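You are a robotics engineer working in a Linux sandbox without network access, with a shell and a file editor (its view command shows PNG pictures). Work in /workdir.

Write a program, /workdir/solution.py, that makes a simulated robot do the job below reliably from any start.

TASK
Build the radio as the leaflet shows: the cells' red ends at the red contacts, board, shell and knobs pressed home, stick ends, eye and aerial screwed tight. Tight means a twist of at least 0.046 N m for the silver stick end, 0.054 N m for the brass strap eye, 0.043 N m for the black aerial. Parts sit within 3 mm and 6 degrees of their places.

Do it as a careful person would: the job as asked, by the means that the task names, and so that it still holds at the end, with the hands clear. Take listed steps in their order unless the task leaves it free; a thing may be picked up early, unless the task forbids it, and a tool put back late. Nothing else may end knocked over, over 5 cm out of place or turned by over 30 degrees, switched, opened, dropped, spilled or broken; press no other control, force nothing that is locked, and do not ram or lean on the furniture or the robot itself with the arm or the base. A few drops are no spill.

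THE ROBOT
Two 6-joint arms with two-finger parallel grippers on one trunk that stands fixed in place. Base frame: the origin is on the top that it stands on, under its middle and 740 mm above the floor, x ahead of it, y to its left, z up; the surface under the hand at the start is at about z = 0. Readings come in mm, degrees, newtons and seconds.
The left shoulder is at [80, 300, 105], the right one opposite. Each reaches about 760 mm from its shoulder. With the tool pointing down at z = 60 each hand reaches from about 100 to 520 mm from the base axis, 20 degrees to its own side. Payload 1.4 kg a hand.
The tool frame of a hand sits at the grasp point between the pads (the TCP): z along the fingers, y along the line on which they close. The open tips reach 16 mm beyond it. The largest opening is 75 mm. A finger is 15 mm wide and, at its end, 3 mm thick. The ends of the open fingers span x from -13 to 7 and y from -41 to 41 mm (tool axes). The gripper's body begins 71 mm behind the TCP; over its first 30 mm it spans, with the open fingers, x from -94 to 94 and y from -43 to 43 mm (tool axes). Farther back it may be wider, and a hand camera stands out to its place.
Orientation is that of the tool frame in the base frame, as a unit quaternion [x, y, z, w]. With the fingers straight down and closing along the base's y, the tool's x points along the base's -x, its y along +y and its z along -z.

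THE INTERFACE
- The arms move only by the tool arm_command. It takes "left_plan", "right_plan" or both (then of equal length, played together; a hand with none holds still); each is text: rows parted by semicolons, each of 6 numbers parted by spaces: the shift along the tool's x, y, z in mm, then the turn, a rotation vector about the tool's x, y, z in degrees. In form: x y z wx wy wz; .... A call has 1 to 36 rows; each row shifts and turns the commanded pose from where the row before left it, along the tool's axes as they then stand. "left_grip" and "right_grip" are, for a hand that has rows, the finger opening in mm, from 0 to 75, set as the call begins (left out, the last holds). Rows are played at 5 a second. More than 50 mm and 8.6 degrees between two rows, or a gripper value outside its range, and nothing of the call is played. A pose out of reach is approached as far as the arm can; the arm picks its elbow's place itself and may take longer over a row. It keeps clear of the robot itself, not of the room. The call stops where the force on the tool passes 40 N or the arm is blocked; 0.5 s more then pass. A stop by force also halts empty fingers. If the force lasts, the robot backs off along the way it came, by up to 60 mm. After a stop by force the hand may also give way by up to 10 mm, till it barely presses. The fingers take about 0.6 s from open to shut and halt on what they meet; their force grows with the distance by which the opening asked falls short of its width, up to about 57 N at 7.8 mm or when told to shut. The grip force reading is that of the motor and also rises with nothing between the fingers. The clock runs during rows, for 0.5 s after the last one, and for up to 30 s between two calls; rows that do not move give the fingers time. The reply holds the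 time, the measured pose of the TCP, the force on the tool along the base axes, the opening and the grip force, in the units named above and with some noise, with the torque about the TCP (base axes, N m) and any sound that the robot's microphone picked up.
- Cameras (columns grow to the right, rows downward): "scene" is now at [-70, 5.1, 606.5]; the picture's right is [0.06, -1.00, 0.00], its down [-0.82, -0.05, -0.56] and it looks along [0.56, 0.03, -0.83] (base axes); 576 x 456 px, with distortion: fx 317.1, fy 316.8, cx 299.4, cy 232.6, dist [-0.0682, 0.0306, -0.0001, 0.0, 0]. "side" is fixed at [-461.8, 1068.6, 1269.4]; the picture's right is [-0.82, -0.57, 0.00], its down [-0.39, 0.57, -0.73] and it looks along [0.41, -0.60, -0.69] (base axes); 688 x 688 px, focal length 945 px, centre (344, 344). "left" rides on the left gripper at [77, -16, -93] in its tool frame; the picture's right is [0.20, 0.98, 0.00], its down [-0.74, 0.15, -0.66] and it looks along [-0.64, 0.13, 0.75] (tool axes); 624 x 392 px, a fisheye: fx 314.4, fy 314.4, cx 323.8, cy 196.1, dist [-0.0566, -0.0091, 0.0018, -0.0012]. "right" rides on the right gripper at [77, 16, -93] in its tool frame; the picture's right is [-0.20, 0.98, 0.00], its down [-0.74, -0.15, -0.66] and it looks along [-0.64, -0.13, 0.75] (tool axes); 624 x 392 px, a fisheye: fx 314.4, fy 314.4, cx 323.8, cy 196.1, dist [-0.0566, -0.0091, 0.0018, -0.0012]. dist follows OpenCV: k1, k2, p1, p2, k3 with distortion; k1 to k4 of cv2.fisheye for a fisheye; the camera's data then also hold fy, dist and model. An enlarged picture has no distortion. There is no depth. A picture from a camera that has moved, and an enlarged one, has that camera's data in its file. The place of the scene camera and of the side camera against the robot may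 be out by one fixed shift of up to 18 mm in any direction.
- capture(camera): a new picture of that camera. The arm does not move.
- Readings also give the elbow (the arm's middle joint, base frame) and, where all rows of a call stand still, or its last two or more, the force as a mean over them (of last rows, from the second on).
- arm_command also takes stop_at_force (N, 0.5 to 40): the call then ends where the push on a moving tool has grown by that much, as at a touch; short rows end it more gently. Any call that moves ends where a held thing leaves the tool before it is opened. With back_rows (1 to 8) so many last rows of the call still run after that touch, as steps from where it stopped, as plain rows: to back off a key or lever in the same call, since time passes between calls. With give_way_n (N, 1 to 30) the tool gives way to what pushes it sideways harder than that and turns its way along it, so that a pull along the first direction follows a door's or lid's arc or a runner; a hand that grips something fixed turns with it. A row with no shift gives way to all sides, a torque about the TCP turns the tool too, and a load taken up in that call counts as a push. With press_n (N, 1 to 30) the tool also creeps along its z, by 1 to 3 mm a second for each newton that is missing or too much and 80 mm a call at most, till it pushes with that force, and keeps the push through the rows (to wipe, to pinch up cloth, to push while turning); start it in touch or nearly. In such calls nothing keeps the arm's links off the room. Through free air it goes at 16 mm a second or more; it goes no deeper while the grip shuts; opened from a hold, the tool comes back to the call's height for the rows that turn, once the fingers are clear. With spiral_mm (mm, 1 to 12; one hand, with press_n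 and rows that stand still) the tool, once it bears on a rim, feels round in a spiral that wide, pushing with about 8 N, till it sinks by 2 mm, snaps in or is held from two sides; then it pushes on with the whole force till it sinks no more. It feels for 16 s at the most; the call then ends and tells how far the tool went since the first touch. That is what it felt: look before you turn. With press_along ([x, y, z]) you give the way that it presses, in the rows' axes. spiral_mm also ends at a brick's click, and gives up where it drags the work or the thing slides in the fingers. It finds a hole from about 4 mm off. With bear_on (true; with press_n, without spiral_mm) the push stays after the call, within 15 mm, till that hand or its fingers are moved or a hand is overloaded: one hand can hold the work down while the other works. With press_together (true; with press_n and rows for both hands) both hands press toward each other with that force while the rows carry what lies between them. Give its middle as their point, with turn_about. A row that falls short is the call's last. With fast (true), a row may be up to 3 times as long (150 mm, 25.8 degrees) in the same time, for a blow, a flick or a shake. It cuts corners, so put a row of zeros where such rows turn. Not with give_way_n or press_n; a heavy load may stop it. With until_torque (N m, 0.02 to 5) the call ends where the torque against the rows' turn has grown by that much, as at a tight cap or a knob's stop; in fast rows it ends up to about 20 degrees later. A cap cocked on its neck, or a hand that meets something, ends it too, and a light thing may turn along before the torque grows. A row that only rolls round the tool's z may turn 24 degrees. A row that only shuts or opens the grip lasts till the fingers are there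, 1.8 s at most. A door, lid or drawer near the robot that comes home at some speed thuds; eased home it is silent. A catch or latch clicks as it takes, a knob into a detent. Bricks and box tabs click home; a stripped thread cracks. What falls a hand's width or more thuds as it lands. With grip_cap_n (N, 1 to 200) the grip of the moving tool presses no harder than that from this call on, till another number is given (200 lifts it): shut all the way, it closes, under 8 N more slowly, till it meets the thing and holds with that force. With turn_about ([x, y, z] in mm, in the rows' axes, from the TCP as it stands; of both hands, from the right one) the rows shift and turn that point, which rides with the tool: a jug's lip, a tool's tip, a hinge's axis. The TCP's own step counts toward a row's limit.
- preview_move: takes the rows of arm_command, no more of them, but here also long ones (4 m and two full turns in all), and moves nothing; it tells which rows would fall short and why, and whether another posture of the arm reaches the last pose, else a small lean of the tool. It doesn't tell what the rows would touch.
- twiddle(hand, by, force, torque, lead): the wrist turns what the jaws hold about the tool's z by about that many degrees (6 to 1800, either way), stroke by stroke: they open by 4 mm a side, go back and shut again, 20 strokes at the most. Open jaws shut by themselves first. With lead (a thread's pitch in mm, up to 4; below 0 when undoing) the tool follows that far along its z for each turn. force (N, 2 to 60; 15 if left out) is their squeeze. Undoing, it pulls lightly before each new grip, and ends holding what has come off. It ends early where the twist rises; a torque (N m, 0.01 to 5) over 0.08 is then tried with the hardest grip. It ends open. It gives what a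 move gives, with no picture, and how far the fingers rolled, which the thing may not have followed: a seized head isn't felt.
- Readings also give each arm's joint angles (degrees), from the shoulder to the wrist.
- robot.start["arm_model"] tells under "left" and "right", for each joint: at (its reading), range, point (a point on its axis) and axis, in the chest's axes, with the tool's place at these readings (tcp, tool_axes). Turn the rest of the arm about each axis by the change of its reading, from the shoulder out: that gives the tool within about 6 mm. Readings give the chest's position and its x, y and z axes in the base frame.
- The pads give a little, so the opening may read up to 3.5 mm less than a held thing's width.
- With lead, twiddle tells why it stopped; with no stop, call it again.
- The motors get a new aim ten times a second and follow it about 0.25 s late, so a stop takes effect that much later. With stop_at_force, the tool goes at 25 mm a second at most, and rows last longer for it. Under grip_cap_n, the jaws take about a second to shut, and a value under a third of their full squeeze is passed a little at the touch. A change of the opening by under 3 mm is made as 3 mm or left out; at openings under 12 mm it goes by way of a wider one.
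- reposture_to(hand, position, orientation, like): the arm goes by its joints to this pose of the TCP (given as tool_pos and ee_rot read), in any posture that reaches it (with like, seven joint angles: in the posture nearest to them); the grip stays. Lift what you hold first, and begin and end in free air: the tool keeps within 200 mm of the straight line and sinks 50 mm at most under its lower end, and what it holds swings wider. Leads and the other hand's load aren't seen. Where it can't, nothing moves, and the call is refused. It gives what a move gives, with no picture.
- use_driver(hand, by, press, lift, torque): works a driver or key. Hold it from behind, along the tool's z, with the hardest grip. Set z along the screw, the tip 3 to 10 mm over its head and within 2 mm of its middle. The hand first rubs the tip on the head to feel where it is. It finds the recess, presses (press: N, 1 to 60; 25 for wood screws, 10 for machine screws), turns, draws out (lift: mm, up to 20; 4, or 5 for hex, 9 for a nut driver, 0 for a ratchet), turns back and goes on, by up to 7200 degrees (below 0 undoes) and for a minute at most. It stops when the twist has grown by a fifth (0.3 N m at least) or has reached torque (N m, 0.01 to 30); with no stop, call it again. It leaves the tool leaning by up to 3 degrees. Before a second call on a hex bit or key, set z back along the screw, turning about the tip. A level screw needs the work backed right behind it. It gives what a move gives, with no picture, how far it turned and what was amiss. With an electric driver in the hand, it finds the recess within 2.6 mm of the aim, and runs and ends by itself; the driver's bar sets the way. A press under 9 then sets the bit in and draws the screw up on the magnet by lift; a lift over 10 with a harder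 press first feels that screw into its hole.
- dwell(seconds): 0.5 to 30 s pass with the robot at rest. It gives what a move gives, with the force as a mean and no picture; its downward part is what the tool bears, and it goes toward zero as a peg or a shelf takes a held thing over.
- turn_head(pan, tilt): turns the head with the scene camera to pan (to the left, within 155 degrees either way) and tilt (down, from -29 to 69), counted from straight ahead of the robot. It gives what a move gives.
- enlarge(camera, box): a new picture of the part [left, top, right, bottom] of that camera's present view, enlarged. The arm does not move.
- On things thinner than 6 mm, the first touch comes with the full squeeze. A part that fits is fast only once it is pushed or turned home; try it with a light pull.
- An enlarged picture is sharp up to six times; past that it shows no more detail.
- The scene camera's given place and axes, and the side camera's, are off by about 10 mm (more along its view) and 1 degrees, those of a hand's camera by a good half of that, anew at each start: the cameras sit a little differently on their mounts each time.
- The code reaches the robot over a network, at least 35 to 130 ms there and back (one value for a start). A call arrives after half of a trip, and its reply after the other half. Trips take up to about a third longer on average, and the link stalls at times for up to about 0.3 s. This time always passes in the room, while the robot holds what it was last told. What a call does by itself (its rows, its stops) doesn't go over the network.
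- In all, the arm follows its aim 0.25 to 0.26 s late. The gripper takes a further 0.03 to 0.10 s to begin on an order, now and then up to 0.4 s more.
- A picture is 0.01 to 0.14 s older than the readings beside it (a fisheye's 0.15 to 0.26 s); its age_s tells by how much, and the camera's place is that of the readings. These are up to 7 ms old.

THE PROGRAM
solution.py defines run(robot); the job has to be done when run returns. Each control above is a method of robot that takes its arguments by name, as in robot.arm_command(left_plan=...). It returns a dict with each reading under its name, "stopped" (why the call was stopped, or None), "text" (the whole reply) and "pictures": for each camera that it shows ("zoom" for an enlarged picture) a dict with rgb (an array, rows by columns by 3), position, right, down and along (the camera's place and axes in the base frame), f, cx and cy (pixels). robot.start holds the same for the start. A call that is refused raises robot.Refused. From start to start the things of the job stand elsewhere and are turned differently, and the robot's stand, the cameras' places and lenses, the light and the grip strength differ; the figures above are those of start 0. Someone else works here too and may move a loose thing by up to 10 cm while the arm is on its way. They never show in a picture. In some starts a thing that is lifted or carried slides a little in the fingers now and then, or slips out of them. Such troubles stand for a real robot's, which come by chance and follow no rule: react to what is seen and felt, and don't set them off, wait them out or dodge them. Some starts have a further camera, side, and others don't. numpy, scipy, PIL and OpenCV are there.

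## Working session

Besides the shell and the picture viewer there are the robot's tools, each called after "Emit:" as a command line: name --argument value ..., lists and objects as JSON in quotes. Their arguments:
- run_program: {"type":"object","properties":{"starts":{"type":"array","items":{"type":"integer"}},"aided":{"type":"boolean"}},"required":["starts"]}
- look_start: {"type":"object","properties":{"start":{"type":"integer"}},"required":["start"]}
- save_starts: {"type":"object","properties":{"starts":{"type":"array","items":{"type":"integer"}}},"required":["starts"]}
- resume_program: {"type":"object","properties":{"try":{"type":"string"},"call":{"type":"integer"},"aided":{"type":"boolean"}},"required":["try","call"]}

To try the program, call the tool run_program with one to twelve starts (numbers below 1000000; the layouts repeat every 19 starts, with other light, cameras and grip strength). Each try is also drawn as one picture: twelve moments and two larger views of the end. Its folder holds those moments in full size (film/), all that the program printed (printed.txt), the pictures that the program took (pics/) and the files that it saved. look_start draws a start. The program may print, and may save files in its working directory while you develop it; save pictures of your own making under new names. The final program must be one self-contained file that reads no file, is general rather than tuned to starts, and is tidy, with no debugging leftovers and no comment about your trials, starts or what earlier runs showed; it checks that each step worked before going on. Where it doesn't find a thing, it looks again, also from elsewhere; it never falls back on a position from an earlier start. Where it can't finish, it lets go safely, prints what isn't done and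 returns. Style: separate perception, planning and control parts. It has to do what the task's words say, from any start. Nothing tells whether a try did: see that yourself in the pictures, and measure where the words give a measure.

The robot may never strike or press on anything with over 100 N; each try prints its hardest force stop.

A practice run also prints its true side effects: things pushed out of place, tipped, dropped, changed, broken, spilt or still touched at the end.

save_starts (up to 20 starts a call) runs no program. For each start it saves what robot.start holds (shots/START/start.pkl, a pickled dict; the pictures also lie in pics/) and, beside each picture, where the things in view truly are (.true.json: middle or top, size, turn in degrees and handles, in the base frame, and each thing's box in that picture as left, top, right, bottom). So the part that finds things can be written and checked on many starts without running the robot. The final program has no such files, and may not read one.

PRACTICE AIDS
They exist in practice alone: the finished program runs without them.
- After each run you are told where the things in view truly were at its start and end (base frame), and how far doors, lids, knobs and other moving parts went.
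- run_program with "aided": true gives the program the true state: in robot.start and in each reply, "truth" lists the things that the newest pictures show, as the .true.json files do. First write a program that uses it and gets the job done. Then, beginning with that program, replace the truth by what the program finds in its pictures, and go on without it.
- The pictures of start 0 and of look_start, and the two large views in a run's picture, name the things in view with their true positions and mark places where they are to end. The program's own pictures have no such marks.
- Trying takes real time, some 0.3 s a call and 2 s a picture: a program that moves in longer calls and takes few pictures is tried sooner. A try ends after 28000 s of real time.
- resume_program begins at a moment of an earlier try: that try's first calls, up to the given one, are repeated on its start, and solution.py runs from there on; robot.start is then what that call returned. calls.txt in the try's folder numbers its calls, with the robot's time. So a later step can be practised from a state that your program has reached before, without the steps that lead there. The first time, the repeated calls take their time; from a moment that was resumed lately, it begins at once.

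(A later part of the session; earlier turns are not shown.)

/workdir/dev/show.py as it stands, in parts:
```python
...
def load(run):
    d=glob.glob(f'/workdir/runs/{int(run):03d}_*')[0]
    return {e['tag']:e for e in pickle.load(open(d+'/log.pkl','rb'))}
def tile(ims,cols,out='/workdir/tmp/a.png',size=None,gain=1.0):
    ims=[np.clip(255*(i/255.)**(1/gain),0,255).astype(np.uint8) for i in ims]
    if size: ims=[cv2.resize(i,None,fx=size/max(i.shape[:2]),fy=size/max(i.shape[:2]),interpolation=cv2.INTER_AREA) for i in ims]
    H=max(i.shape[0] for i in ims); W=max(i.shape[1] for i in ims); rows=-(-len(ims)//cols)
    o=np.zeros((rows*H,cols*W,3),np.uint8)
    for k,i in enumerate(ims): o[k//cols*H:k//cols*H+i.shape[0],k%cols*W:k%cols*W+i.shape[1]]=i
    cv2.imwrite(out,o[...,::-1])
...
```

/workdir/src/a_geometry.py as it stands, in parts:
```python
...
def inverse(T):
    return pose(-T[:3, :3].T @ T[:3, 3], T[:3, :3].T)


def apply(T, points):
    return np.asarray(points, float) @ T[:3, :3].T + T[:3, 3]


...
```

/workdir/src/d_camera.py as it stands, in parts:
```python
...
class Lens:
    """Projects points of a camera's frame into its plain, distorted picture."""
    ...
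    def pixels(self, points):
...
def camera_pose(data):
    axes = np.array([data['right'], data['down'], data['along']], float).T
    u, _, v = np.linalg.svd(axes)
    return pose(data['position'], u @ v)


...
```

```bash
cd /workdir; cat dev/exp_base.py dev/views.py dev/show.py; cat tmp/t6.py tmp/t8.py tmp/t9.py
```

```text
import time, pickle, os
def txt(rows): return '; '.join(' '.join(f'{v:.3f}' for v in r) for r in rows)
def err(A,B):
    return np.round(B[:3,3]-A[:3,3],2), np.round(Rot.from_matrix(B[:3,:3]@A[:3,:3].T).as_rotvec(degrees=True),2)
def row(A,B):
    D=inv(A)@B; return np.r_[D[:3,3],Rot.from_matrix(D[:3,:3]).as_rotvec(degrees=True)]
def line(A,B,step=40,turn=8):
    d=B[:3,3]-A[:3,3]; rv=Rot.from_matrix(A[:3,:3].T@B[:3,:3]).as_rotvec()
    n=max(1,int(np.ceil(np.linalg.norm(d)/step)),int(np.ceil(np.degrees(np.linalg.norm(rv))/turn)))
    return [pose(A[:3,3]+d*i/n,A[:3,:3]@Rot.from_rotvec(rv*i/n).as_matrix()) for i in range(1,n+1)]
class X:
    def __init__(s,robot):
        s.r=robot; s.last=robot.start; H=('left','right'); s.cmd={h:read_pose(robot.start,h) for h in H}; s.log=[]; s.k={h:Kin(h) for h in H}
        s.lens={c:{k:v for k,v in p.items() if k!='rgb'} for c,p in robot.start['pictures'].items()}
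        s.mount={h:inv(s.k[h].fk(q6(robot.start,h)))@Cam(s.lens[h]).T for h in H}; s.verbose=True
    def jpath(s,h,T):
        k=s.k[h]; a=k.ik(s.cmd[h]); b=k.ik(T); assert k.margin(b)>0,(b,T)
        for n in range(1,200):
            P=[s.cmd[h]]+[k.fk(a+(b-a)*i/n) for i in range(1,n+1)]; R=np.array([row(P[i],P[i+1]) for i in range(n)])
            if np.linalg.norm(R[:,:3],axis=1).max()<45 and np.linalg.norm(R[:,3:],axis=1).max()<8.3: return P[1:]
    def play(s,h,P,grip=None,hold=0,**kw):
        P=[s.cmd[h]]+P; rows=[row(P[i],P[i+1]) for i in range(len(P)-1)]+[np.zeros(6)]*hold; T=P[-1]
        while rows:
            a={h+'_plan':txt(rows[:36])}; rows=rows[36:]
            if grip is not None: a[h+'_grip']=grip
            r=s.r.arm_command(**a,**kw)
        s.cmd[h]=T; s.last=r; e=err(T,read_pose(r,h))
        extra=[l for l in r['text'].split('\n') if not l.startswith(('t:','left_','right_','chest','head pan','left joints allow','right joints allow'))]
        if s.verbose or extra: print(h,'go',np.round(T[:3,3]),'err',*e,'F',r[h+'_force'],'w',r[h+'_width'],r[h+'_gripper_force'],'t',r['t'],r['stopped'] or '',extra or '')
        if r['stopped'] or np.linalg.norm(e[0])>8 or np.linalg.norm(e[1])>4: s.cmd[h]=read_pose(r,h)
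        return r
    def go(s,h,T,**kw): return s.play(h,s.jpath(h,T),**kw)
    def lin(s,h,T,step=40,**kw): return s.play(h,line(s.cmd[h],T,step),**kw)
    def cam(s,c):
        return Cam(s.lens[c],read_pose(s.last,c)@s.mount[c]) if c in s.mount else Cam(s.lens[c])
    def keep(s,tag,r,cam):
        p=dict(r['pictures'][cam]); s.log.append(dict(tag=tag,pic=p,truth=r.get('truth'),read={k:v for k,v in s.last.items() if k not in('pictures','text')}))
    def cap(s,tag,c): s.keep(tag,s.r.capture(camera=c),c)
    def zoom(s,tag,c,P,rad):
        P=np.array(P,float); C=s.cam(c); uv=C.proj(P); r=rad*C.f/np.linalg.norm(P-C.T[:3,3])
        W,H={'scene':(576,456),'side':(688,688)}.get(c,(624,392))
        bx=[int(max(0,uv[0]-r)),int(max(0,uv[1]-r)),int(min(W,uv[0]+r)),int(min(H,uv[1]+r))]
        try: s.keep(tag,s.r.enlarge(camera=c,box=bx),'zoom'); s.log[-1]['box']=bx; s.log[-1]['cam']=c
        except s.r.Refused as e: print('refused',bx,e)
    def save(s,name='log.pkl'): pickle.dump(s.log,open(name,'wb'))
def views(x,h,target,n,seed,zmin=100,dmin=130,dmax=220,low=-0.5):
    rng=np.random.default_rng(seed); k=x.k[h]; out=[]
    for i in range(8000):
        R=Rot.from_rotvec(np.r_[rng.uniform(-45,45,2),0],degrees=True).as_matrix()@Rz(rng.uniform(-180,180))@DOWN
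        Rc=R@x.mount[h][:3,:3]; d=Rc@np.array([rng.uniform(-.15,.15),rng.uniform(-.35,-.2),1]); d/=np.linalg.norm(d)
        if d[2]>low: continue
        c=np.array(target)-d*rng.uniform(dmin,dmax); T=pose(c-R@x.mount[h][:3,3],R)
        if T[2,3]<zmin or T[2,3]>200 or T[0,3]>470 or c[2]<110 or c[0]>500 or c[0]<130: continue
        corners=np.array([[a,b,-71] for a in(-94,94) for b in (-43,43)]+[[0,41,16],[0,-41,16]])@R.T+T[:3,3]
        if corners[:,2].min()<72 or corners[:,0].max()>510 or corners[:,0].min()<110: continue
        q=k.ik(T)
        if k.margin(q)>3: out.append((T,d,q))
    sel=[min(out,key=lambda o:o[1][2])]
    while len(sel)<n: sel.append(max(out,key=lambda o:min(np.linalg.norm(o[1]-s[1]) for s in sel)))
    sel.sort(key=lambda o:o[2][5])
    return sel
import pickle,cv2,numpy as np,sys,glob
def load(run):
    d=glob.glob(f'/workdir/runs/{int(run):03d}_*')[0]
    return {e['tag']:e for e in pickle.load(open(d+'/log.pkl','rb'))}
def tile(ims,cols,out='/workdir/tmp/a.png',size=None,gain=1.0):
    ims=[np.clip(255*(i/255.)**(1/gain),0,255).astype(np.uint8) for i in ims]
    if size: ims=[cv2.resize(i,None,fx=size/max(i.shape[:2]),fy=size/max(i.shape[:2]),interpolation=cv2.INTER_AREA) for i in ims]
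    H=max(i.shape[0] for i in ims); W=max(i.shape[1] for i in ims); rows=-(-len(ims)//cols)
    o=np.zeros((rows*H,cols*W,3),np.uint8)
    for k,i in enumerate(ims): o[k//cols*H:k//cols*H+i.shape[0],k%cols*W:k%cols*W+i.shape[1]]=i
    cv2.imwrite(out,o[...,::-1])
if __name__=='__main__':
    L=load(sys.argv[1]); tile([L[t]['pic']['rgb'] for t in sys.argv[4:]],int(sys.argv[2]),gain=float(sys.argv[3]))
exec(open('/workdir/dev/lib.py').read())
import pickle
L=load(8)
def pocket(s,xy,size,p):
    a=np.array(size)+p['c']; w=p['pw']; lo=p['fl']; hi=p['gh']; lip=hi-p['cd']
    s.rectangle(np.r_[xy,lo],a).rectangle(np.r_[xy,lip],a).rectangle(np.r_[xy,lo],a+2*w).rectangle(np.r_[xy,hi],a+2*w)
    for k in range(4):
        b=a/2 if k%2==0 else a[::-1]/2
        s.solid(np.array([(b[0]+d,j*(b[1]+w),z) for d,z in((0,0),(0,lip),(w-.3,hi),(w,hi),(w,0)) for j in(-1,1)])@rot_z(90*k).T+np.r_[xy,0])
def model(p):
    s=Shape(1.5); h=p['h']; w=p['w']; fl=p['fl']
    s.rectangle([0,0,h],(180,156),p['r']).rectangle([0,0,h],(180-2*w,156-2*w),p['r']-w).rectangle([0,0,p['bot']],(180,156),p['r'])
    s.block((0,0),(175,151),0,fl)
    for k in(-1,1):
        s.block((k*(90-w/2),0),(w,146),0,h); s.block((0,k*(78-w/2)),(170,w),0,h)
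        s.box((k*p['jx'],0),(p['jw'],p['jl']),0,p['jh']); s.box((0,k*p['jy']),(p['jl2'],p['jw']),0,p['jh'])
        s.lathe((k*p['px'],p['py']),[(fl,p['pr']),(p['ph'],p['pr']),(p['ph'],p['pr2']),(p['ph2'],p['pr2']),(p['ph2'],p['pr3']),(p['pt']-1.2,p['pr3']),(p['pt'],p['pr4'])],(0,1,3,6))
        pocket(s,(k*p['gx'],p['gy']),(42,42),p)
        pocket(s,(k*p['sx'],p['sy']),(16,20),p)
        s.lathe((k*p['bx'],p['by']),[(p['bh'],p['br']),(p['bt']-1,p['br']),(p['bt'],p['br2'])],(2,))
        s.box((k*p['cx'],p['cyy']),(p['cl'],p['cw']),fl,p['chh'])
        for j in(-1,1):
            s.box((k*p['cx']+j*p['kx'],p['cyy']),(p['kw'],p['kl']),fl,p['kh'])
            for i in(-1,1): s.box((k*p['cx']+j*p['qx'],p['cyy']+i*p['qy']),(p['qw'],p['ql']),fl,p['qh'])
    pocket(s,(0,p['my']),(44,26),p)
    pocket(s,(0,p['dy']),(54,20),p)
    s.box((0,p['ay']),(p['aw'],p['al']),fl,p['bh'])
    s.lathe((0,p['cy']),[(fl,p['cr']),(p['ch'],p['cr']),(p['ch'],p['cr2']),(p['ct']-1.5,p['cr2']),(p['ct'],p['cr3'])],(1,4))
    return s
p=dict(h=12,r=7.5,w=3,fl=2.4,bot=0,jx=93.8,jy=81.8,jw=6,jl=60,jl2=70,jh=5.2,px=44,py=55.001,pr=6.7,ph=30,pr2=3.8,ph2=38,pr3=2.9,pt=47,pr4=2.2,gx=54,gy=4,c=1,pw=2,gh=10.5,cd=2,sx=73,sy=56,
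 bx=17,by=25,bh=8.4,br=1.4,bt=15,br2=.9,cx=42,cyy=-60,cl=48.1,cw=8.1,chh=5,kx=34.4,kw=2,kl=10.4,kh=17,qx=22,qy=10.8,qw=5.01,ql=2.4,qh=15,my=55,dy=-33,ay=14,aw=40,al=29.5,cy=-11,cr=4,ch=36.5,cr2=2.45,ct=46,cr3=1.5)
TJ=pose([310,190,8],rot_z(-90))
def search(sh,pic):
    best=None
    for d in [(0,0,0)]+list(itertools.product((-5,5),(-5,5),(-4,4))):
        T0=shifted(TJ,np.array(d))
        f=fit_shape([pic],sh,T0,belief(T0,8,3),reaches=(8,4,2,1))
        if best is None or f.support>best.support: best=f
    return best
if __name__=='__main__':
  sh=model(p); poses=[]; pics=[]; group=[]
  for i in range(6):
    pic=Picture(L[f'C{i}']['pic']); b=search(sh,pic); print(i,step_between(TJ,b.T),b.support); poses.append(b.T)
    for t in [f'C{i}']+[f'C{i}_{j}' for j in range(4)]:
        if t in L: pics.append(Picture(L[t]['pic'],pic.T)); group.append(i)
  p,poses=bundle(pics,poses,model,p,[k for k in p if k!='h'],group=group,reaches=(1.2,1,1,.7,.7,.6),sig=1)
  pickle.dump((p,poses),open('tmp/back2.pkl','wb'))
  sh=model(p); tile([overlay(pics[i],[(sh,poses[group[i]])]) for i in (6,17,29)],3)
exec(open('/workdir/dev/lib.py').read())
import pickle, kin
from scipy.optimize import least_squares
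L=load(8); P=pickle.load(open('tmp/w8.pkl','rb'))
TJ=pose([310,190,8],rot_z(-90)); h='left'; k=kin.Kin(h); D=[]
for t,(T,s) in P.items():
    if s<.6 or (t[0]=='H' and t!='H0+'): continue
    C=camera_pose(L[t]['pic']); Ct=TJ@inverse(T)@C; F=read=kin.read_pose(L[t]['read'],h); q=k.ik(F); M=inverse(F)@C
    D.append((t,q,Ct,M))
M=D[0][3].copy(); M[:3,3]=np.mean([d[3][:3,3] for d in D],0); print(M, np.array([step_between(M,d[3]) for d in D]).std(0))
def frames(q):
    R=rot_z(k.sg*q[0]); p=k.base+R@k.sh; ax=[(k.base,Z*k.sg),(p,R@Y)]
    p=p+R@rot_y(q[1])@[0,0,k.l1]; ax.append((p,R@Y))
    p=p+R@rot_y(q[1]+q[2]-k.bend)@[0,0,k.l2]; ax.append((p,R@Y))
    R=R@rot_y(q[1]+q[2]+q[3]-180); p=p+R@[0,0,-k.l3]; ax.append((p,-k.sg*R@X))
    R=R@rot_x(-k.sg*(q[4]-90)); ax.append((p,-k.sg*R@Z)); R=R@rot_z(-k.sg*q[5])
    return ax,pose(p+R@k.tcp,R@DOWN)
def grav(q):
    ax,T=frames(q); ms=[(1,1.3,(ax[1][0]+ax[2][0])/2),(2,1.0,(ax[2][0]+ax[3][0])/2),(3,.5,ax[3][0]),(4,.4,ax[4][0]),(5,.7,apply(T,[-40,0,-100]))]
    return np.array([sum(a@np.cross(c-p,[0,0,-9.81e-3*m]) for j,m,c in ms if j>=i) for i,(p,a) in enumerate(ax)])
def J(q):
    ax,T=frames(q); return np.array([np.r_[T[:3,:3].T@np.radians(np.cross(a,T[:3,3]-p)),T[:3,:3].T@a] for p,a in ax]).T,T
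def run(name,feat,prior):
    A=[];b=[]
    for t,q,Ct,_ in D:
        Jq,T=J(q); e=step_between(T,Ct@inverse(M)); Rt=T[:3,:3].T
        base=np.block([[Rt,np.array([Rt@np.radians(np.cross(a,T[:3,3]-TJ[:3,3])) for a in np.eye(3)]).T],[np.zeros((3,3)),Rt]])
        A.append(np.c_[np.eye(6),base,Jq@feat(q)]); b.append(e)
    A=np.array(A); b=np.array(b); w=np.array([1,1,1,4,4,4.])/.4
    pr=np.r_[[5]*3,[1]*3,20,20,20,1,1,.01,prior]
    Aw=(A*w[:,None]).reshape(-1,A.shape[2]); H=Aw.T@Aw+np.diag(1/pr**2); x=np.linalg.solve(H,Aw.T@(b*w).ravel()); r=b-A@x
    print(name,'rms',r.std(0),'\n  mount',x[:6],"base",x[6:12],"rest",x[12:]); return r
I=np.eye(6)
run('offs',lambda q:I,[2]*6)
run('offs+grav',lambda q:np.c_[I,np.diag(grav(q))],[2]*6+[1]*6)
r=run('offs+grav+sign',lambda q:np.c_[I,np.diag(grav(q)),np.diag(np.tanh(grav(q)/.03))],[2]*6+[1]*6+[.5]*6)
run('offs+grav+gain',lambda q:np.c_[I,np.diag(grav(q)),np.diag((q-[20,20,80,80,90,0])/100)],[2]*6+[1]*6+[1]*6)
run('offs+grav+sin',lambda q:np.c_[I,np.diag(grav(q)),np.diag(np.sin(np.radians(q))),np.diag(np.cos(np.radians(q)))],[2]*6+[1]*18)
for d,e in zip(D,r): print(d[0],d[1].round(),grav(d[1]),e)
exec(open('/workdir/dev/lib.py').read())
import pickle, kin
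L6=load(6); L8=load(8); L5=load(5)
def mount(e,h): return inverse(kin.read_pose(e['read'],h))@camera_pose(e['pic'])
def finger(p,w):
    s=Shape(1.0)
    for k in(-1,1):
        m=lambda x,y,z: np.array([x,k*(y+w/2+p['y0']),z])
        fi=lambda z: m(p['xf']+p['xs']*(16-z)/66,p['toe']*(16-z)/66,z)
        fo=lambda z,y: m(p['xf']+p['xs']*(16-z)/66,y,z)
        zt=p['zt']
        A=fi(zt); B=fo(zt,p['yt']); K=fo(p['zk'],p['yk']); K2=fo(-40,p['y2']); C=m(p['xb'],0,p['zb']); D=m(p['xd'],p['toe']*46/66,-30)
        s.line(A,B); s.line(B,K); s.line(K,K2); s.line(A,C); s.line(C,D); s.line(fi(zt),fi(-40))
        s.solid([A,B,C,C+[0,k*2.5,0],K,fi(p['zk']),D,fi(-40)]); s.solid([K,K2,fi(-40),fi(p['zk']),D,C])
    return s
p=dict(y0=0,xf=6,xs=0,toe=3,zt=16,yt=3,zk=-7,yk=7,y2=20,xb=-4,zb=16,xd=-37)
M9=pose([-2.6,1.44,6.0],turn([-.15,.06,-.5]))@pose([77.2,-16.14,-93.16],mount(L8['H0+'],'left')[:3,:3])
if __name__=='__main__':
  ims=[]
  for t in ('C3_1','H0+'):
    pic=Picture(L8[t]['pic'],M9); ims.append(overlay(pic,[(finger(p,75),np.eye(4))]))
  pic=Picture(L6['F45']['pic'],mount(L6['F45'],'left')); ims.append(overlay(pic,[(finger(p,45),np.eye(4))]))
  tile(ims,3); print([L6[t]['read']['left_width'] for t in ('F75','F45','F20','F0')])
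```

View /workdir/start0/pics/000_scene.png

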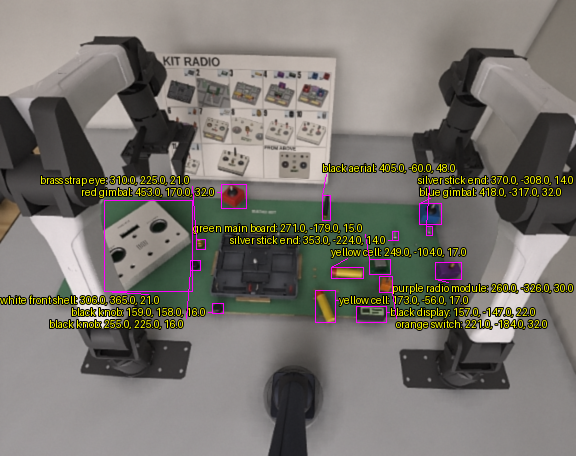

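```bash
cd /workdir; python dev/show.py 6 4 1.4 board0 board1 board2 board3 end0 end1 end2 end3 eye0 eye1 eye2 eye3; python - <<'E'
import cv2
a=cv2.imread('/workdir/tmp/a.png'); print(a.shape); cv2.imwrite('/workdir/tmp/a.png',cv2.resize(a,None,fx=.75,fy=.75,interpolation=cv2.INTER_AREA))
E
cat shots/0/pics/*scene.true.json | python -c "
import json,sys
d=json.load(sys.stdin)
print(type(d))
for t in (d if isinstance(d,list) else d.get('things',d)): print(t)
"
```

```text
(1872, 2496, 3)
<class 'dict'>
{'name': 'yellow cell', 'centre': [173.0, -56.0, 17.0], 'size': [65.0, 18.0, 18.0], 'yaw': 21.0, 'tilt': 9, 'foot_top_z': [6.0, 27.0], 'box': [315, 290, 335, 322]}
{'name': 'yellow cell', 'centre': [249.0, -104.0, 17.0], 'size': [65.0, 18.0, 18.0], 'yaw': 87.0, 'tilt': 36, 'foot_top_z': [4.0, 29.0], 'box': [331, 267, 363, 278]}
{'name': 'black display', 'centre': [157.0, -147.0, 22.0], 'size': [54.0, 20.0, 28.0], 'yaw': -92.0, 'tilt': 0, 'foot_top_z': [8.0, 36.0], 'box': [356, 306, 386, 322]}
{'name': 'purple radio module', 'centre': [260.0, -326.0, 30.0], 'size': [44.0, 26.0, 43.0], 'yaw': -84.0, 'tilt': 0, 'foot_top_z': [8.0, 51.0], 'box': [435, 262, 461, 279]}
{'name': 'red gimbal', 'centre': [453.0, 170.0, 32.0], 'size': [42.0, 42.0, 47.0], 'yaw': 61.0, 'tilt': 0, 'foot_top_z': [8.0, 55.0], 'box': [221, 184, 246, 208]}
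{'name': 'orange switch', 'centre': [159.0, -356.0, 8.0], 'size': [16.0, 20.0, 48.0], 'yaw': -31.0, 'tilt': 90, 'foot_top_z': [0.0, 16.0]}
{'name': 'blue gimbal', 'centre': [418.0, -317.0, 32.0], 'size': [42.0, 42.0, 47.0], 'yaw': 173.0, 'tilt': 0, 'foot_top_z': [8.0, 55.0], 'box': [419, 203, 441, 224]}
{'name': 'orange switch', 'centre': [221.0, -184.0, 32.0], 'size': [16.0, 20.0, 48.0], 'yaw': -15.0, 'tilt': 0, 'foot_top_z': [8.0, 56.0], 'box': [379, 276, 392, 292]}
{'name': 'green main board', 'centre': [271.0, -179.0, 15.0], 'size': [42.0, 32.0, 14.0], 'yaw': 95.0, 'tilt': 0, 'foot_top_z': [8.0, 22.0], 'box': [369, 259, 390, 274]}
{'name': 'white front shell', 'centre': [306.0, 365.0, 21.0], 'size': [180.0, 156.0, 25.0], 'yaw': 139.0, 'tilt': 0, 'foot_top_z': [8.0, 33.0], 'box': [104, 200, 192, 291]}
{'name': 'silver stick end', 'centre': [353.0, -224.0, 14.0], 'size': [12.0, 12.0, 20.0], 'yaw': -101.0, 'tilt': 90, 'foot_top_z': [7.0, 21.0], 'box': [392, 231, 398, 240]}
{'name': 'black knob', 'centre': [159.0, 158.0, 16.0], 'size': [17.0, 17.0, 16.0], 'yaw': 176.0, 'tilt': 0, 'foot_top_z': [8.0, 24.0], 'box': [212, 303, 223, 313]}
{'name': 'silver stick end', 'centre': [370.0, -308.0, 14.0], 'size': [12.0, 12.0, 20.0], 'yaw': -109.0, 'tilt': 90, 'foot_top_z': [7.0, 21.0], 'box': [426, 226, 432, 235]}
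{'name': 'black knob', 'centre': [255.0, 225.0, 16.0], 'size': [17.0, 17.0, 16.0], 'yaw': -90.0, 'tilt': 0, 'foot_top_z': [8.0, 24.0], 'box': [190, 260, 200, 270]}
{'name': 'brass strap eye', 'centre': [310.0, 225.0, 21.0], 'size': [17.0, 16.0, 25.0], 'yaw': -90.0, 'tilt': 0, 'foot_top_z': [8.0, 33.0], 'box': [196, 239, 205, 249]}
{'name': 'black aerial', 'centre': [405.0, -60.0, 48.0], 'size': [14.0, 14.0, 79.0], 'yaw': -90.0, 'tilt': 0, 'foot_top_z': [8.0, 87.0], 'box': [322, 195, 330, 220]}
```

View /workdir/tmp/a.png

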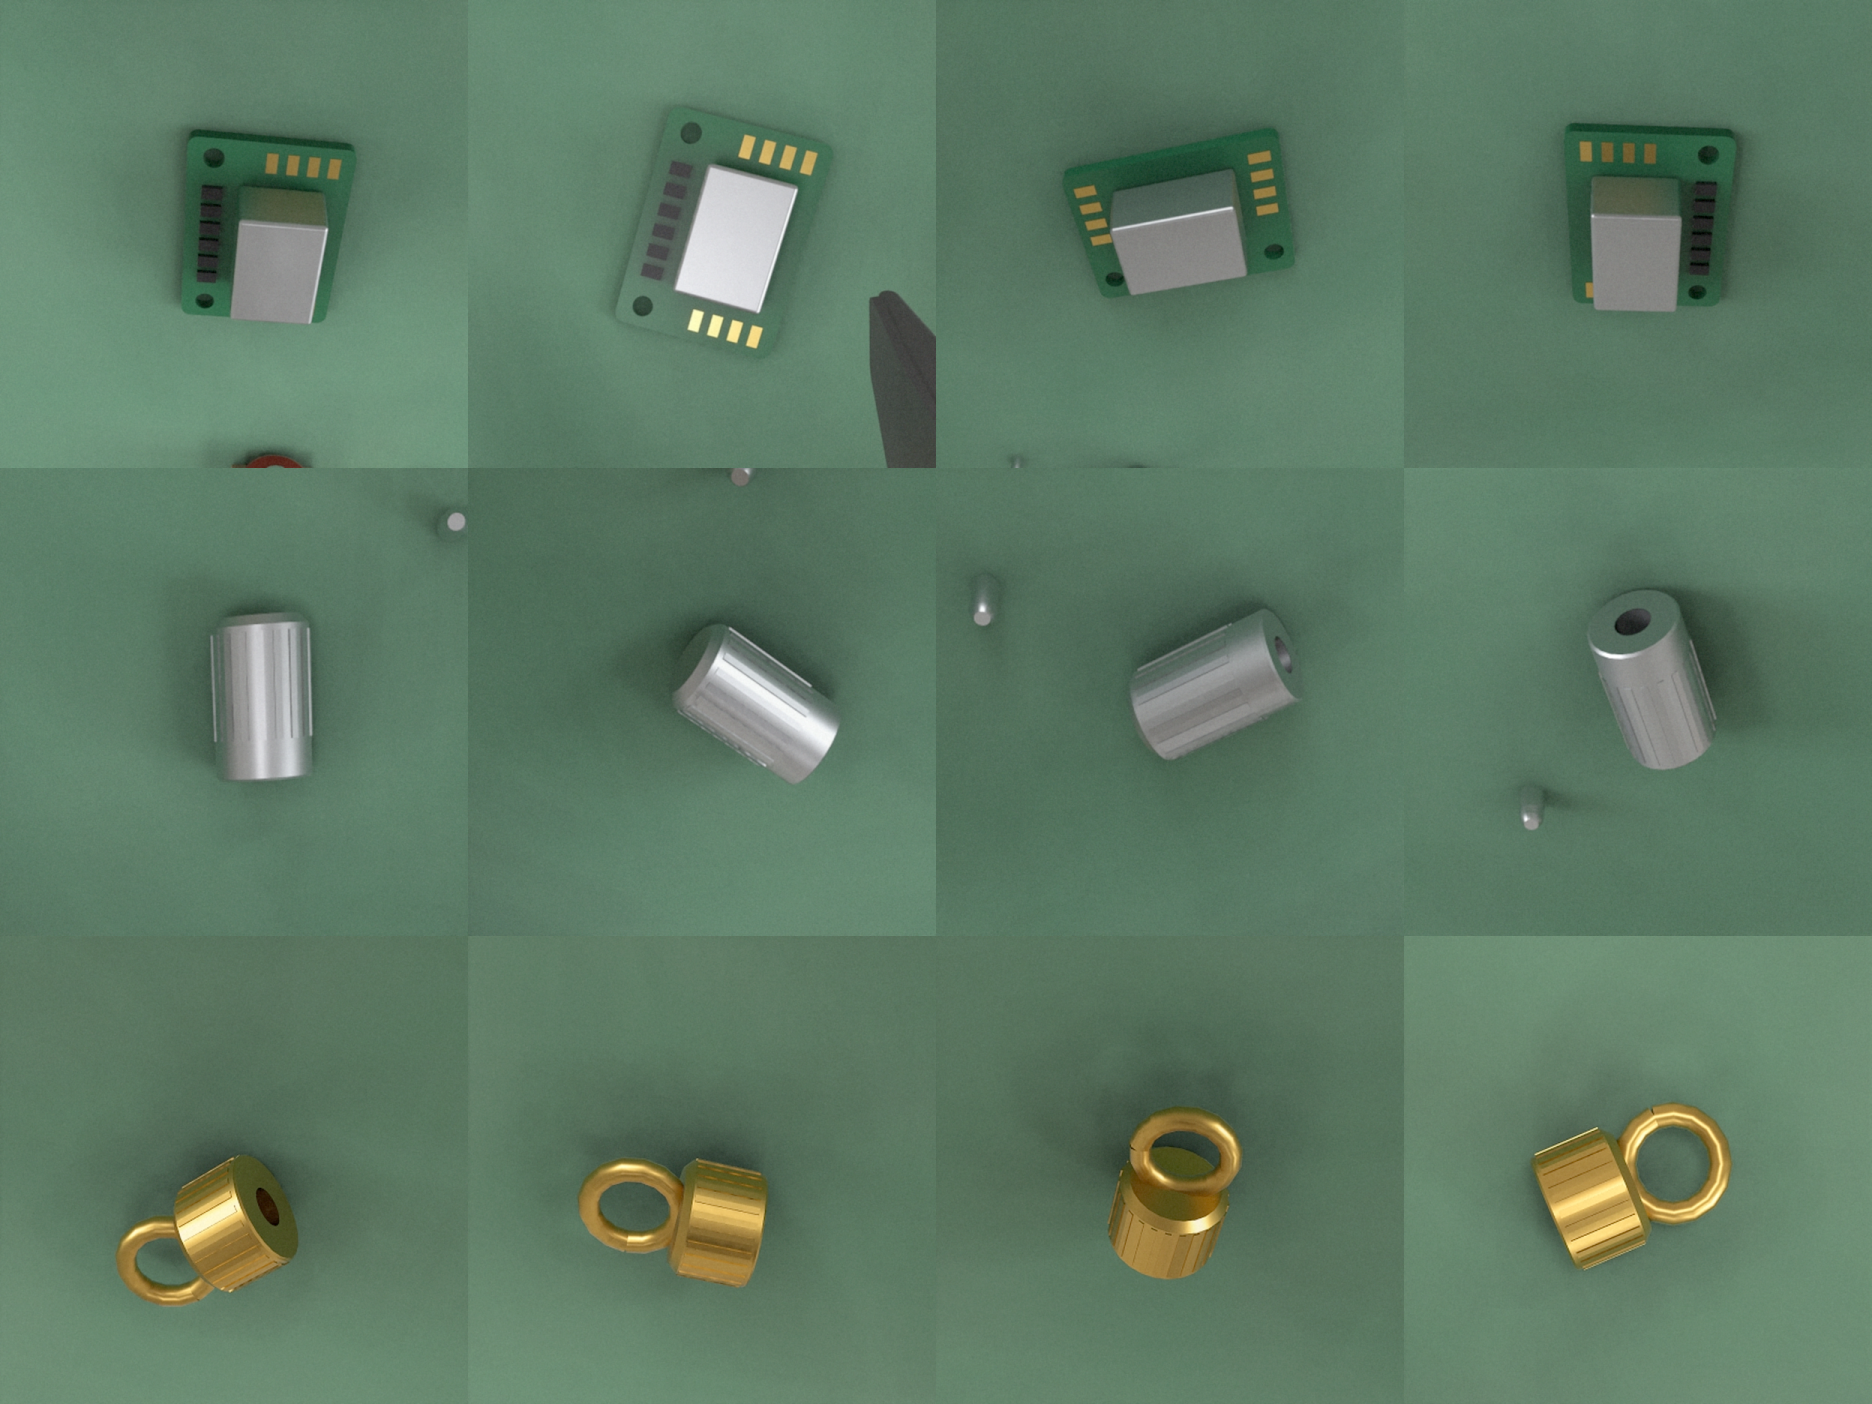

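```bash
cd /workdir; python - <<'E'
import sys; sys.path.insert(0,'dev')
from show import *
L=load(6)
tile([L[t]['pic']['rgb'] for t in 'knob0 knob1 cell0 cell1 cell2 module0 module1 module2 gimbal0 gimbal1 gimbal2 gimbal3 switch0 switch1 switch2 display0 display1 display2 aerial0 aerial1'.split()],5,size=390,gain=1.6)
tile([L[f'shell{i}']['pic']['rgb'] for i in range(6)],3,out='tmp/b.png',gain=1.0)
E
```

```text
(no output)
```

View /workdir/tmp/a.png

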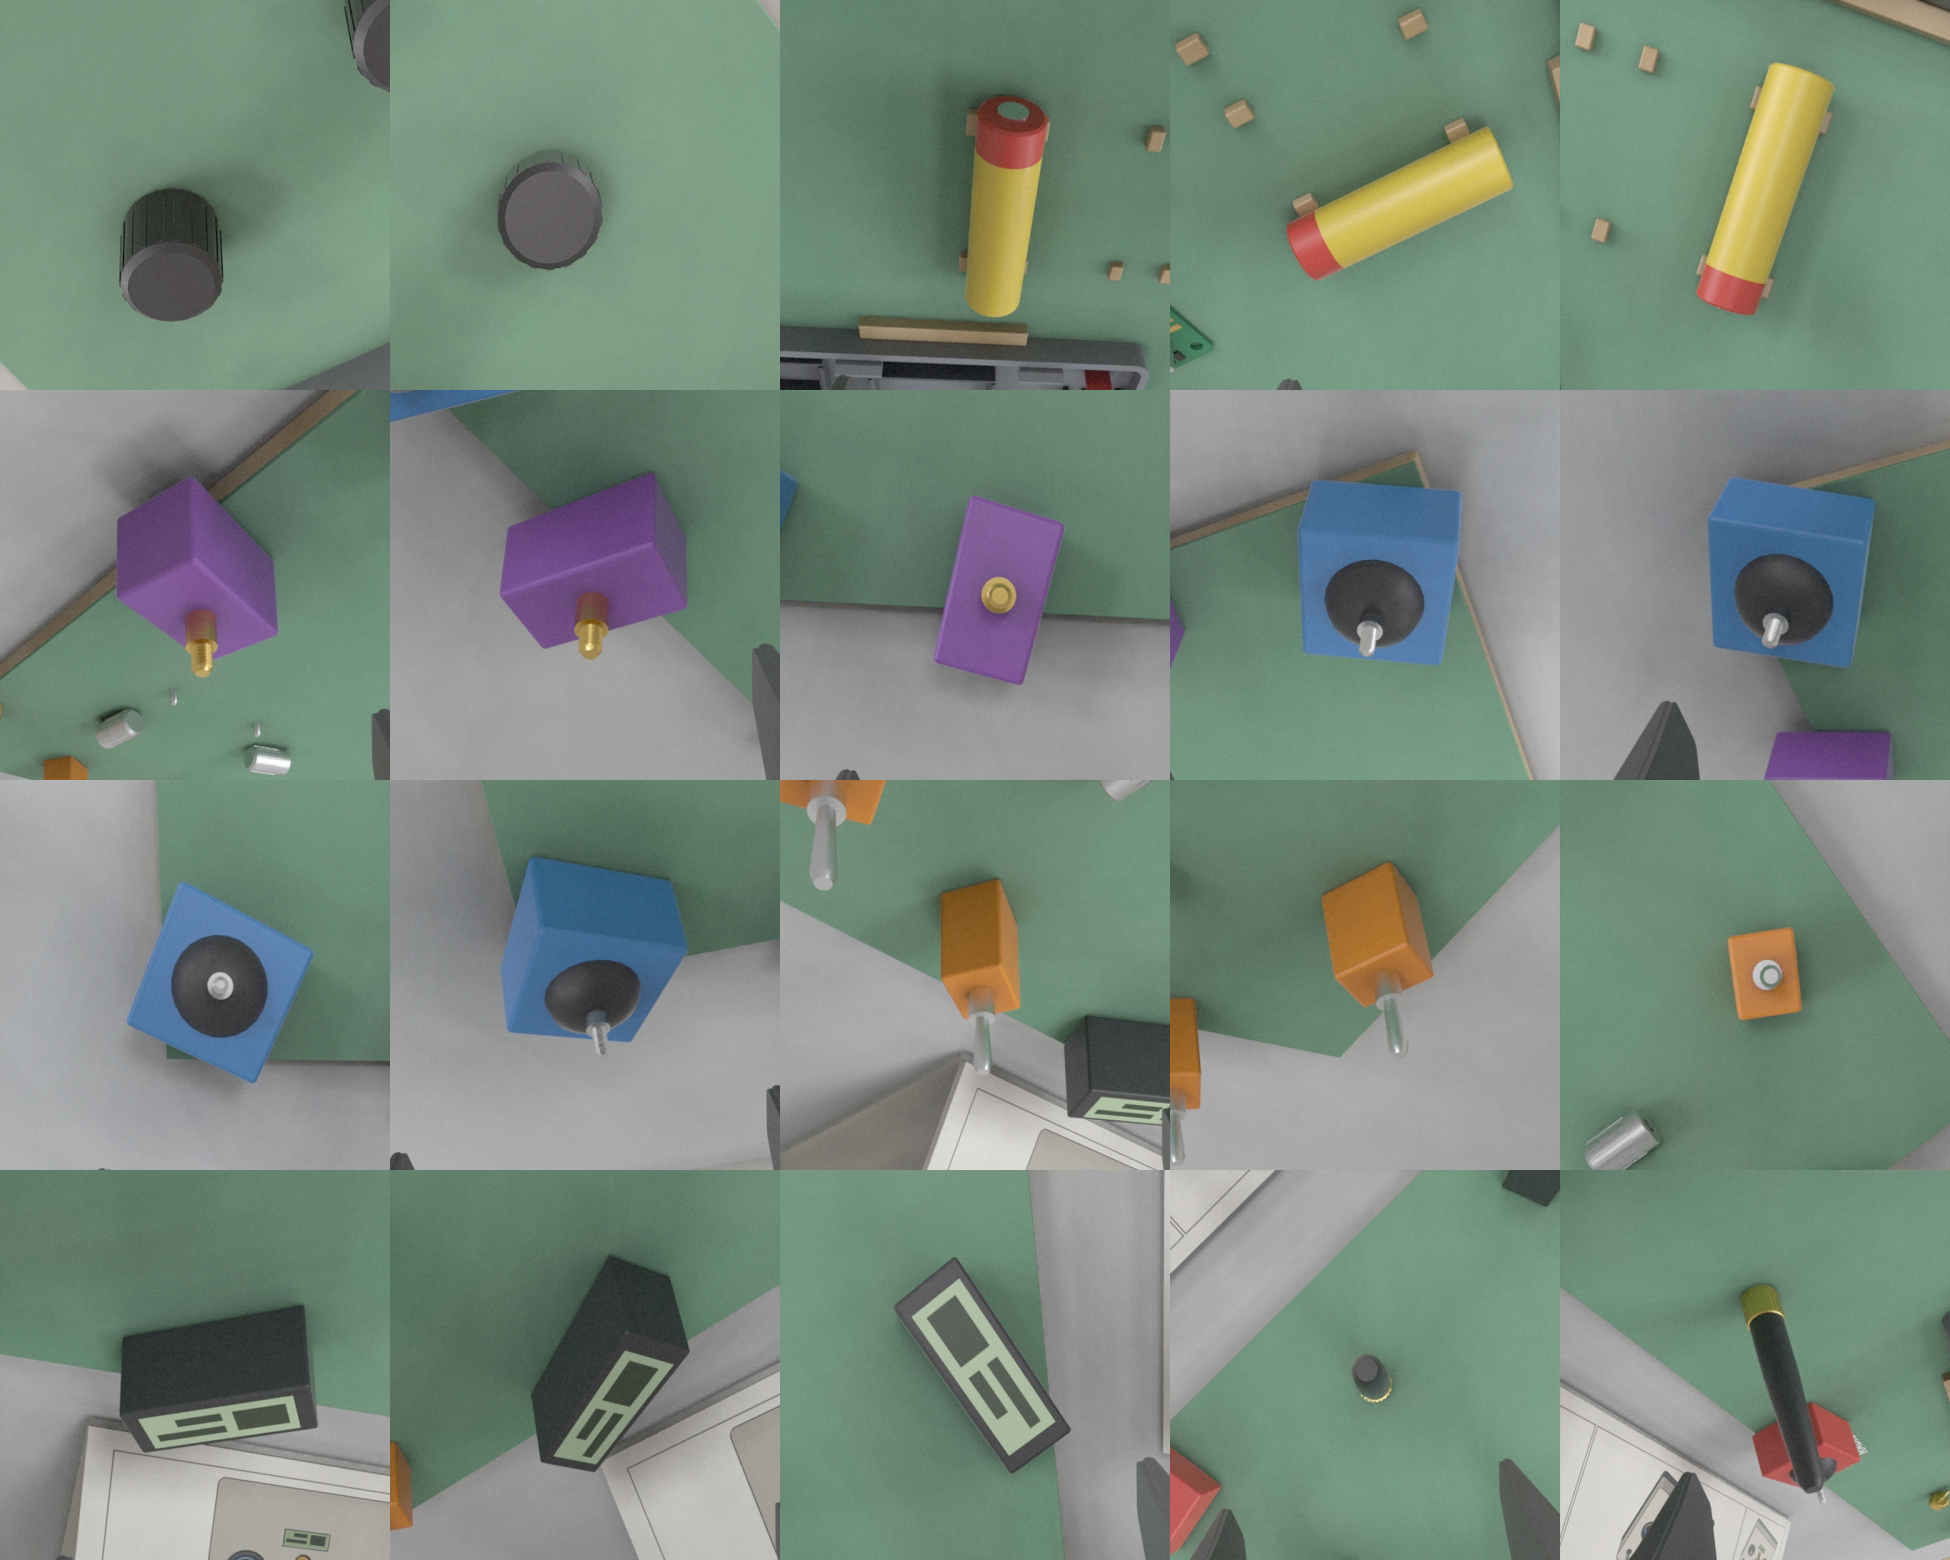

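View /workdir/tmp/b.png

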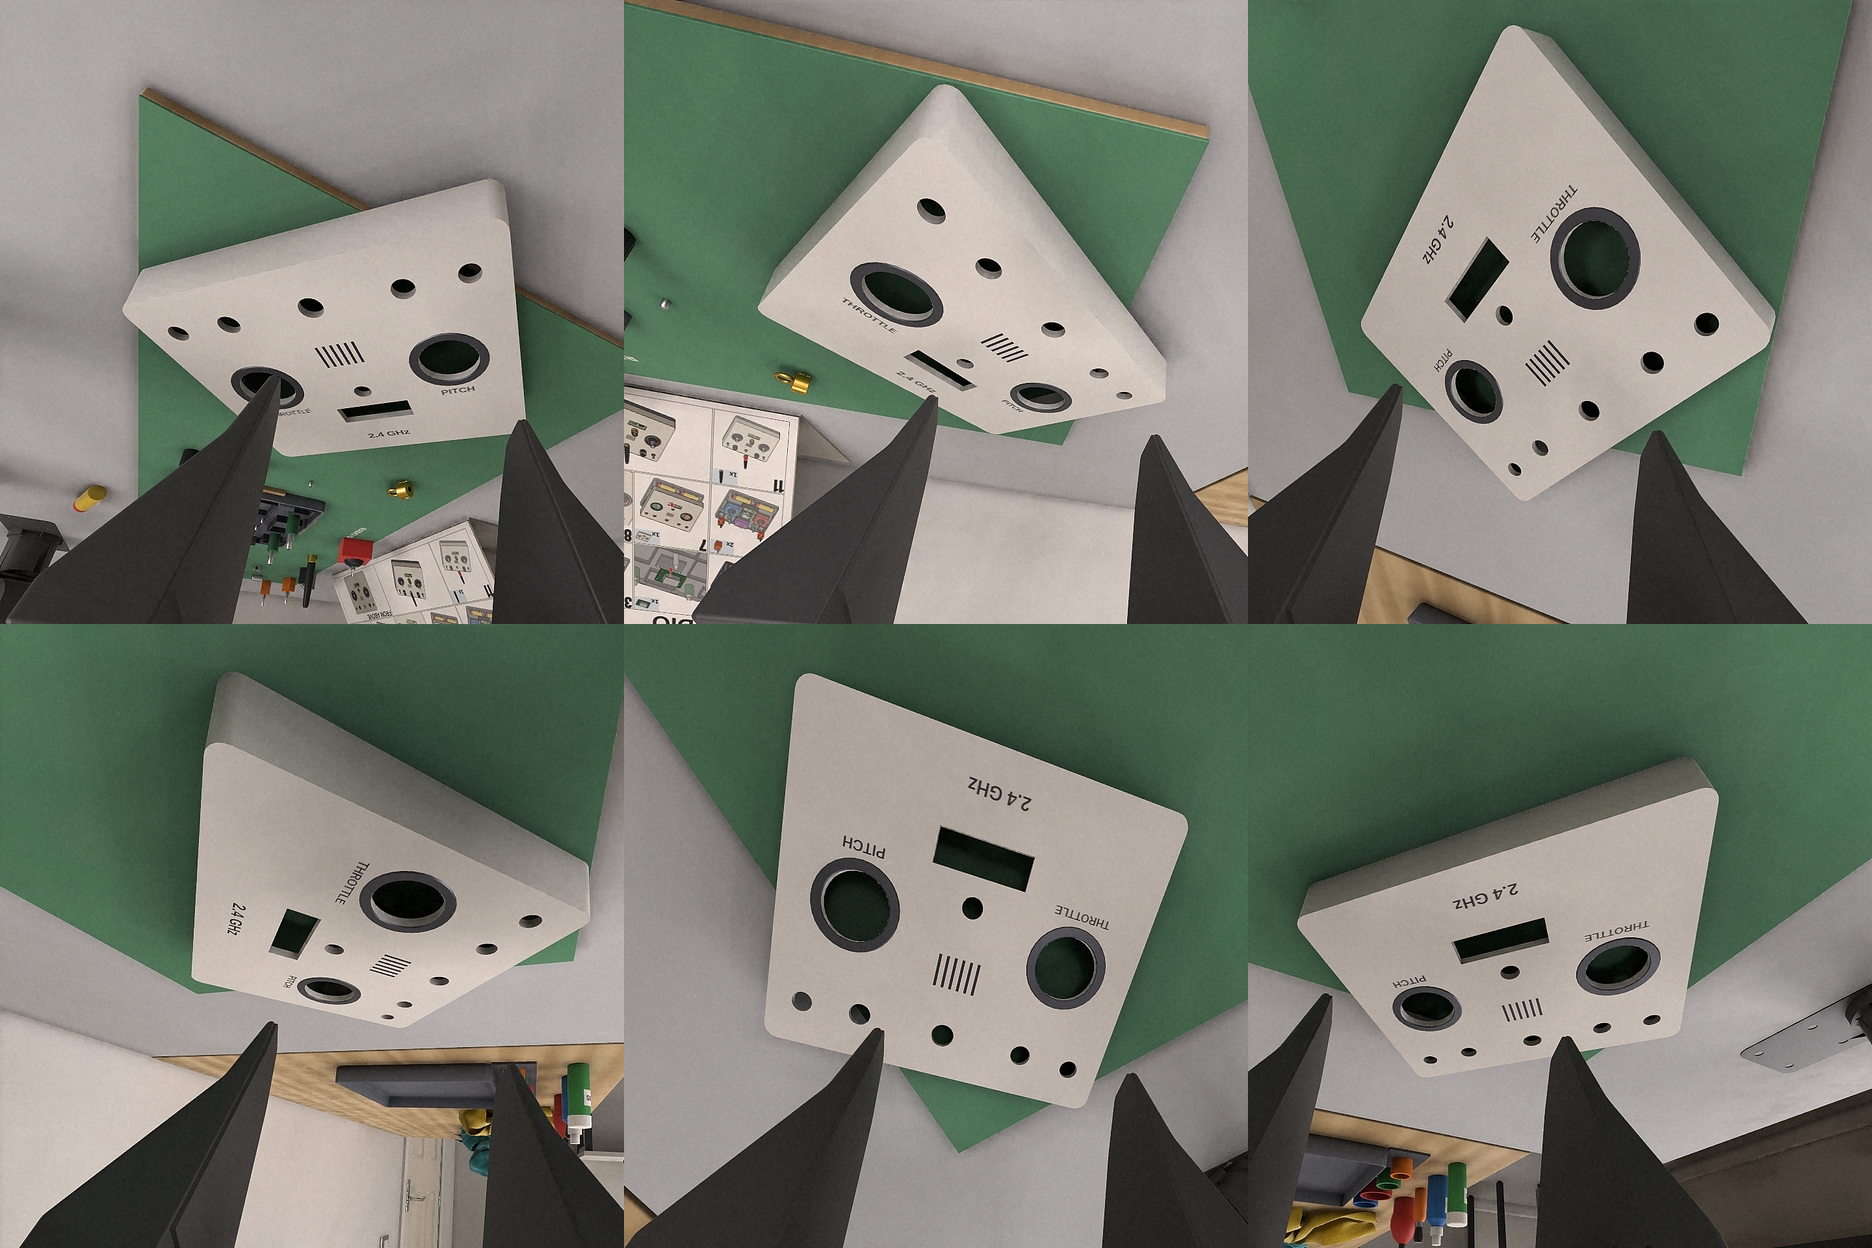

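```bash
cd /workdir; cat > tmp/u1.py <<'E'
exec(open('/workdir/dev/lib.py').read())
import pickle,json
ims=[]
for s in range(19):
    st=pickle.load(open(f'shots/{s}/start.pkl','rb')); d=st['pictures']['scene']; 
    tr=json.load(open(glob.glob(f'shots/{s}/pics/*scene.true.json')[0])); tr=tr if isinstance(tr,list) else tr.get('things',tr)
    a=[t for t in tr if 'aerial' in t['name']][0]['centre']; J=np.array([a[0]-145,a[1]+150,8])
    T=camera_pose(d); ln=Lens(d)
    u,v=np.meshgrid(np.arange(800,-800,-4.),np.arange(500,-300,-4.)); P=np.stack([v+J[0],u+J[1],0*u],-1)
    px=ln.pixels(apply(inverse(T),P.reshape(-1,3))).reshape(u.shape+(2,)).astype(np.float32)
    im=cv2.remap(d['rgb'],px,None,cv2.INTER_LINEAR); cv2.putText(im,f'{s} {J[:2]}',(3,190),0,.45,(255,255,0)); ims.append(im)
tile(ims,4)
E
python tmp/u1.py
```

```text
(no output)
```

View /workdir/tmp/a.png

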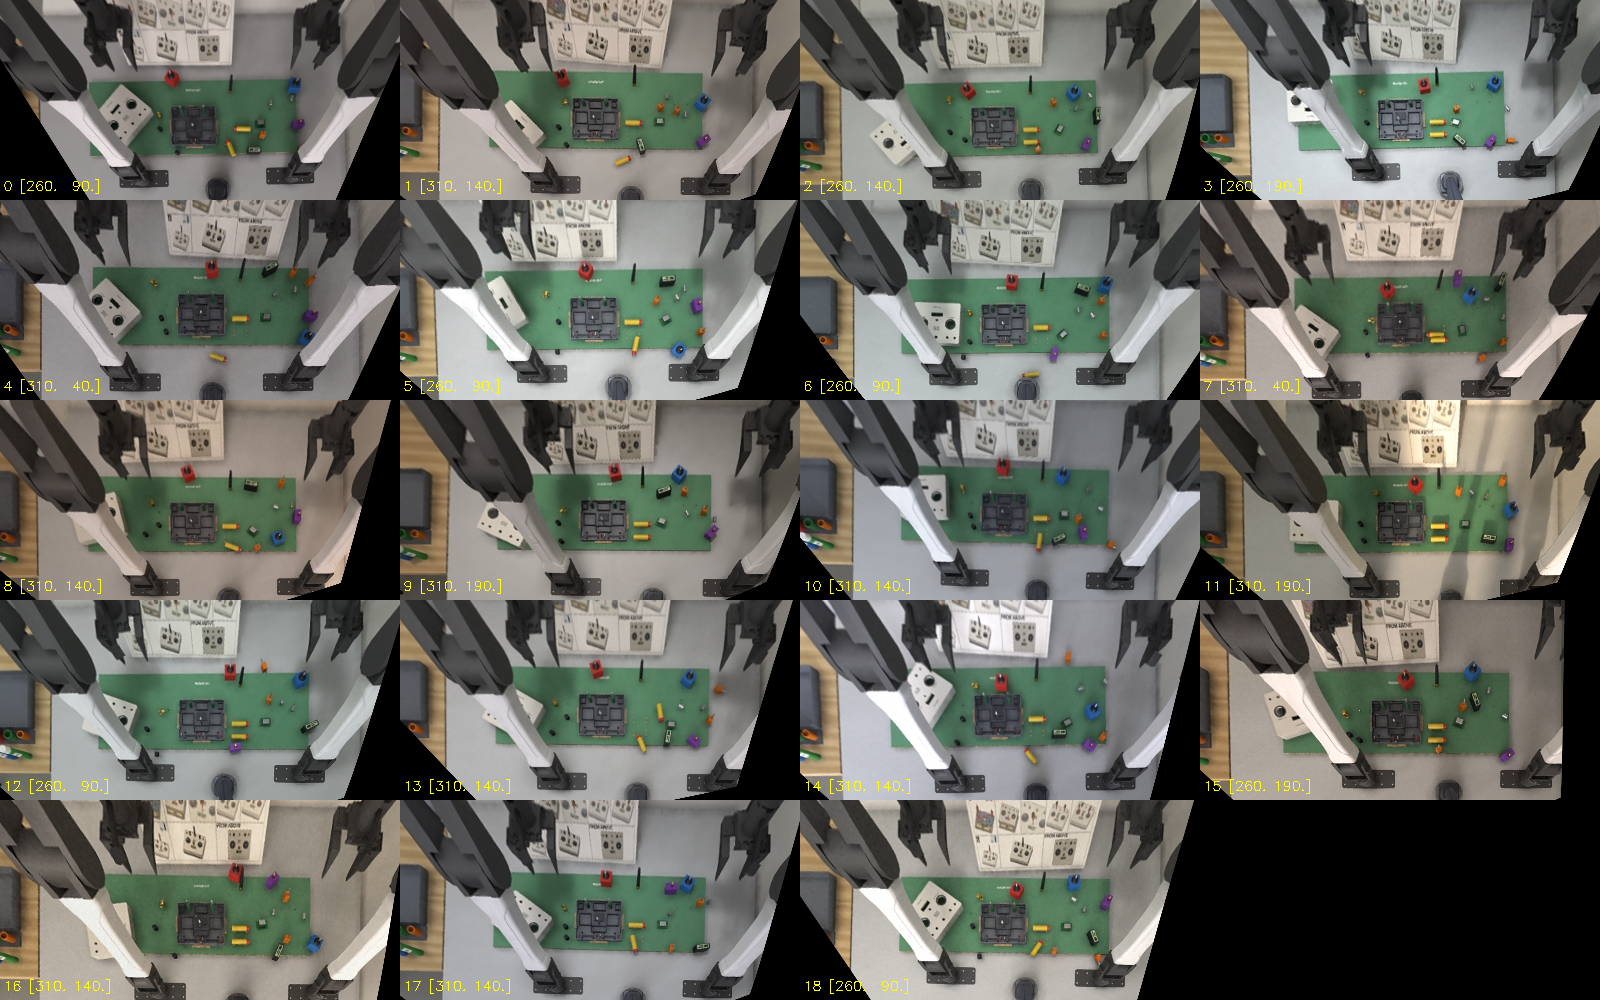

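```bash
cd /workdir; python - <<'E'
import sys; sys.path.insert(0,'dev')
from show import *
tile([pickle.load(open(f'shots/{s}/start.pkl','rb'))['pictures']['side']['rgb'] for s in (4,3)],2,gain=1.3)
E
```

```text
(no output)
```

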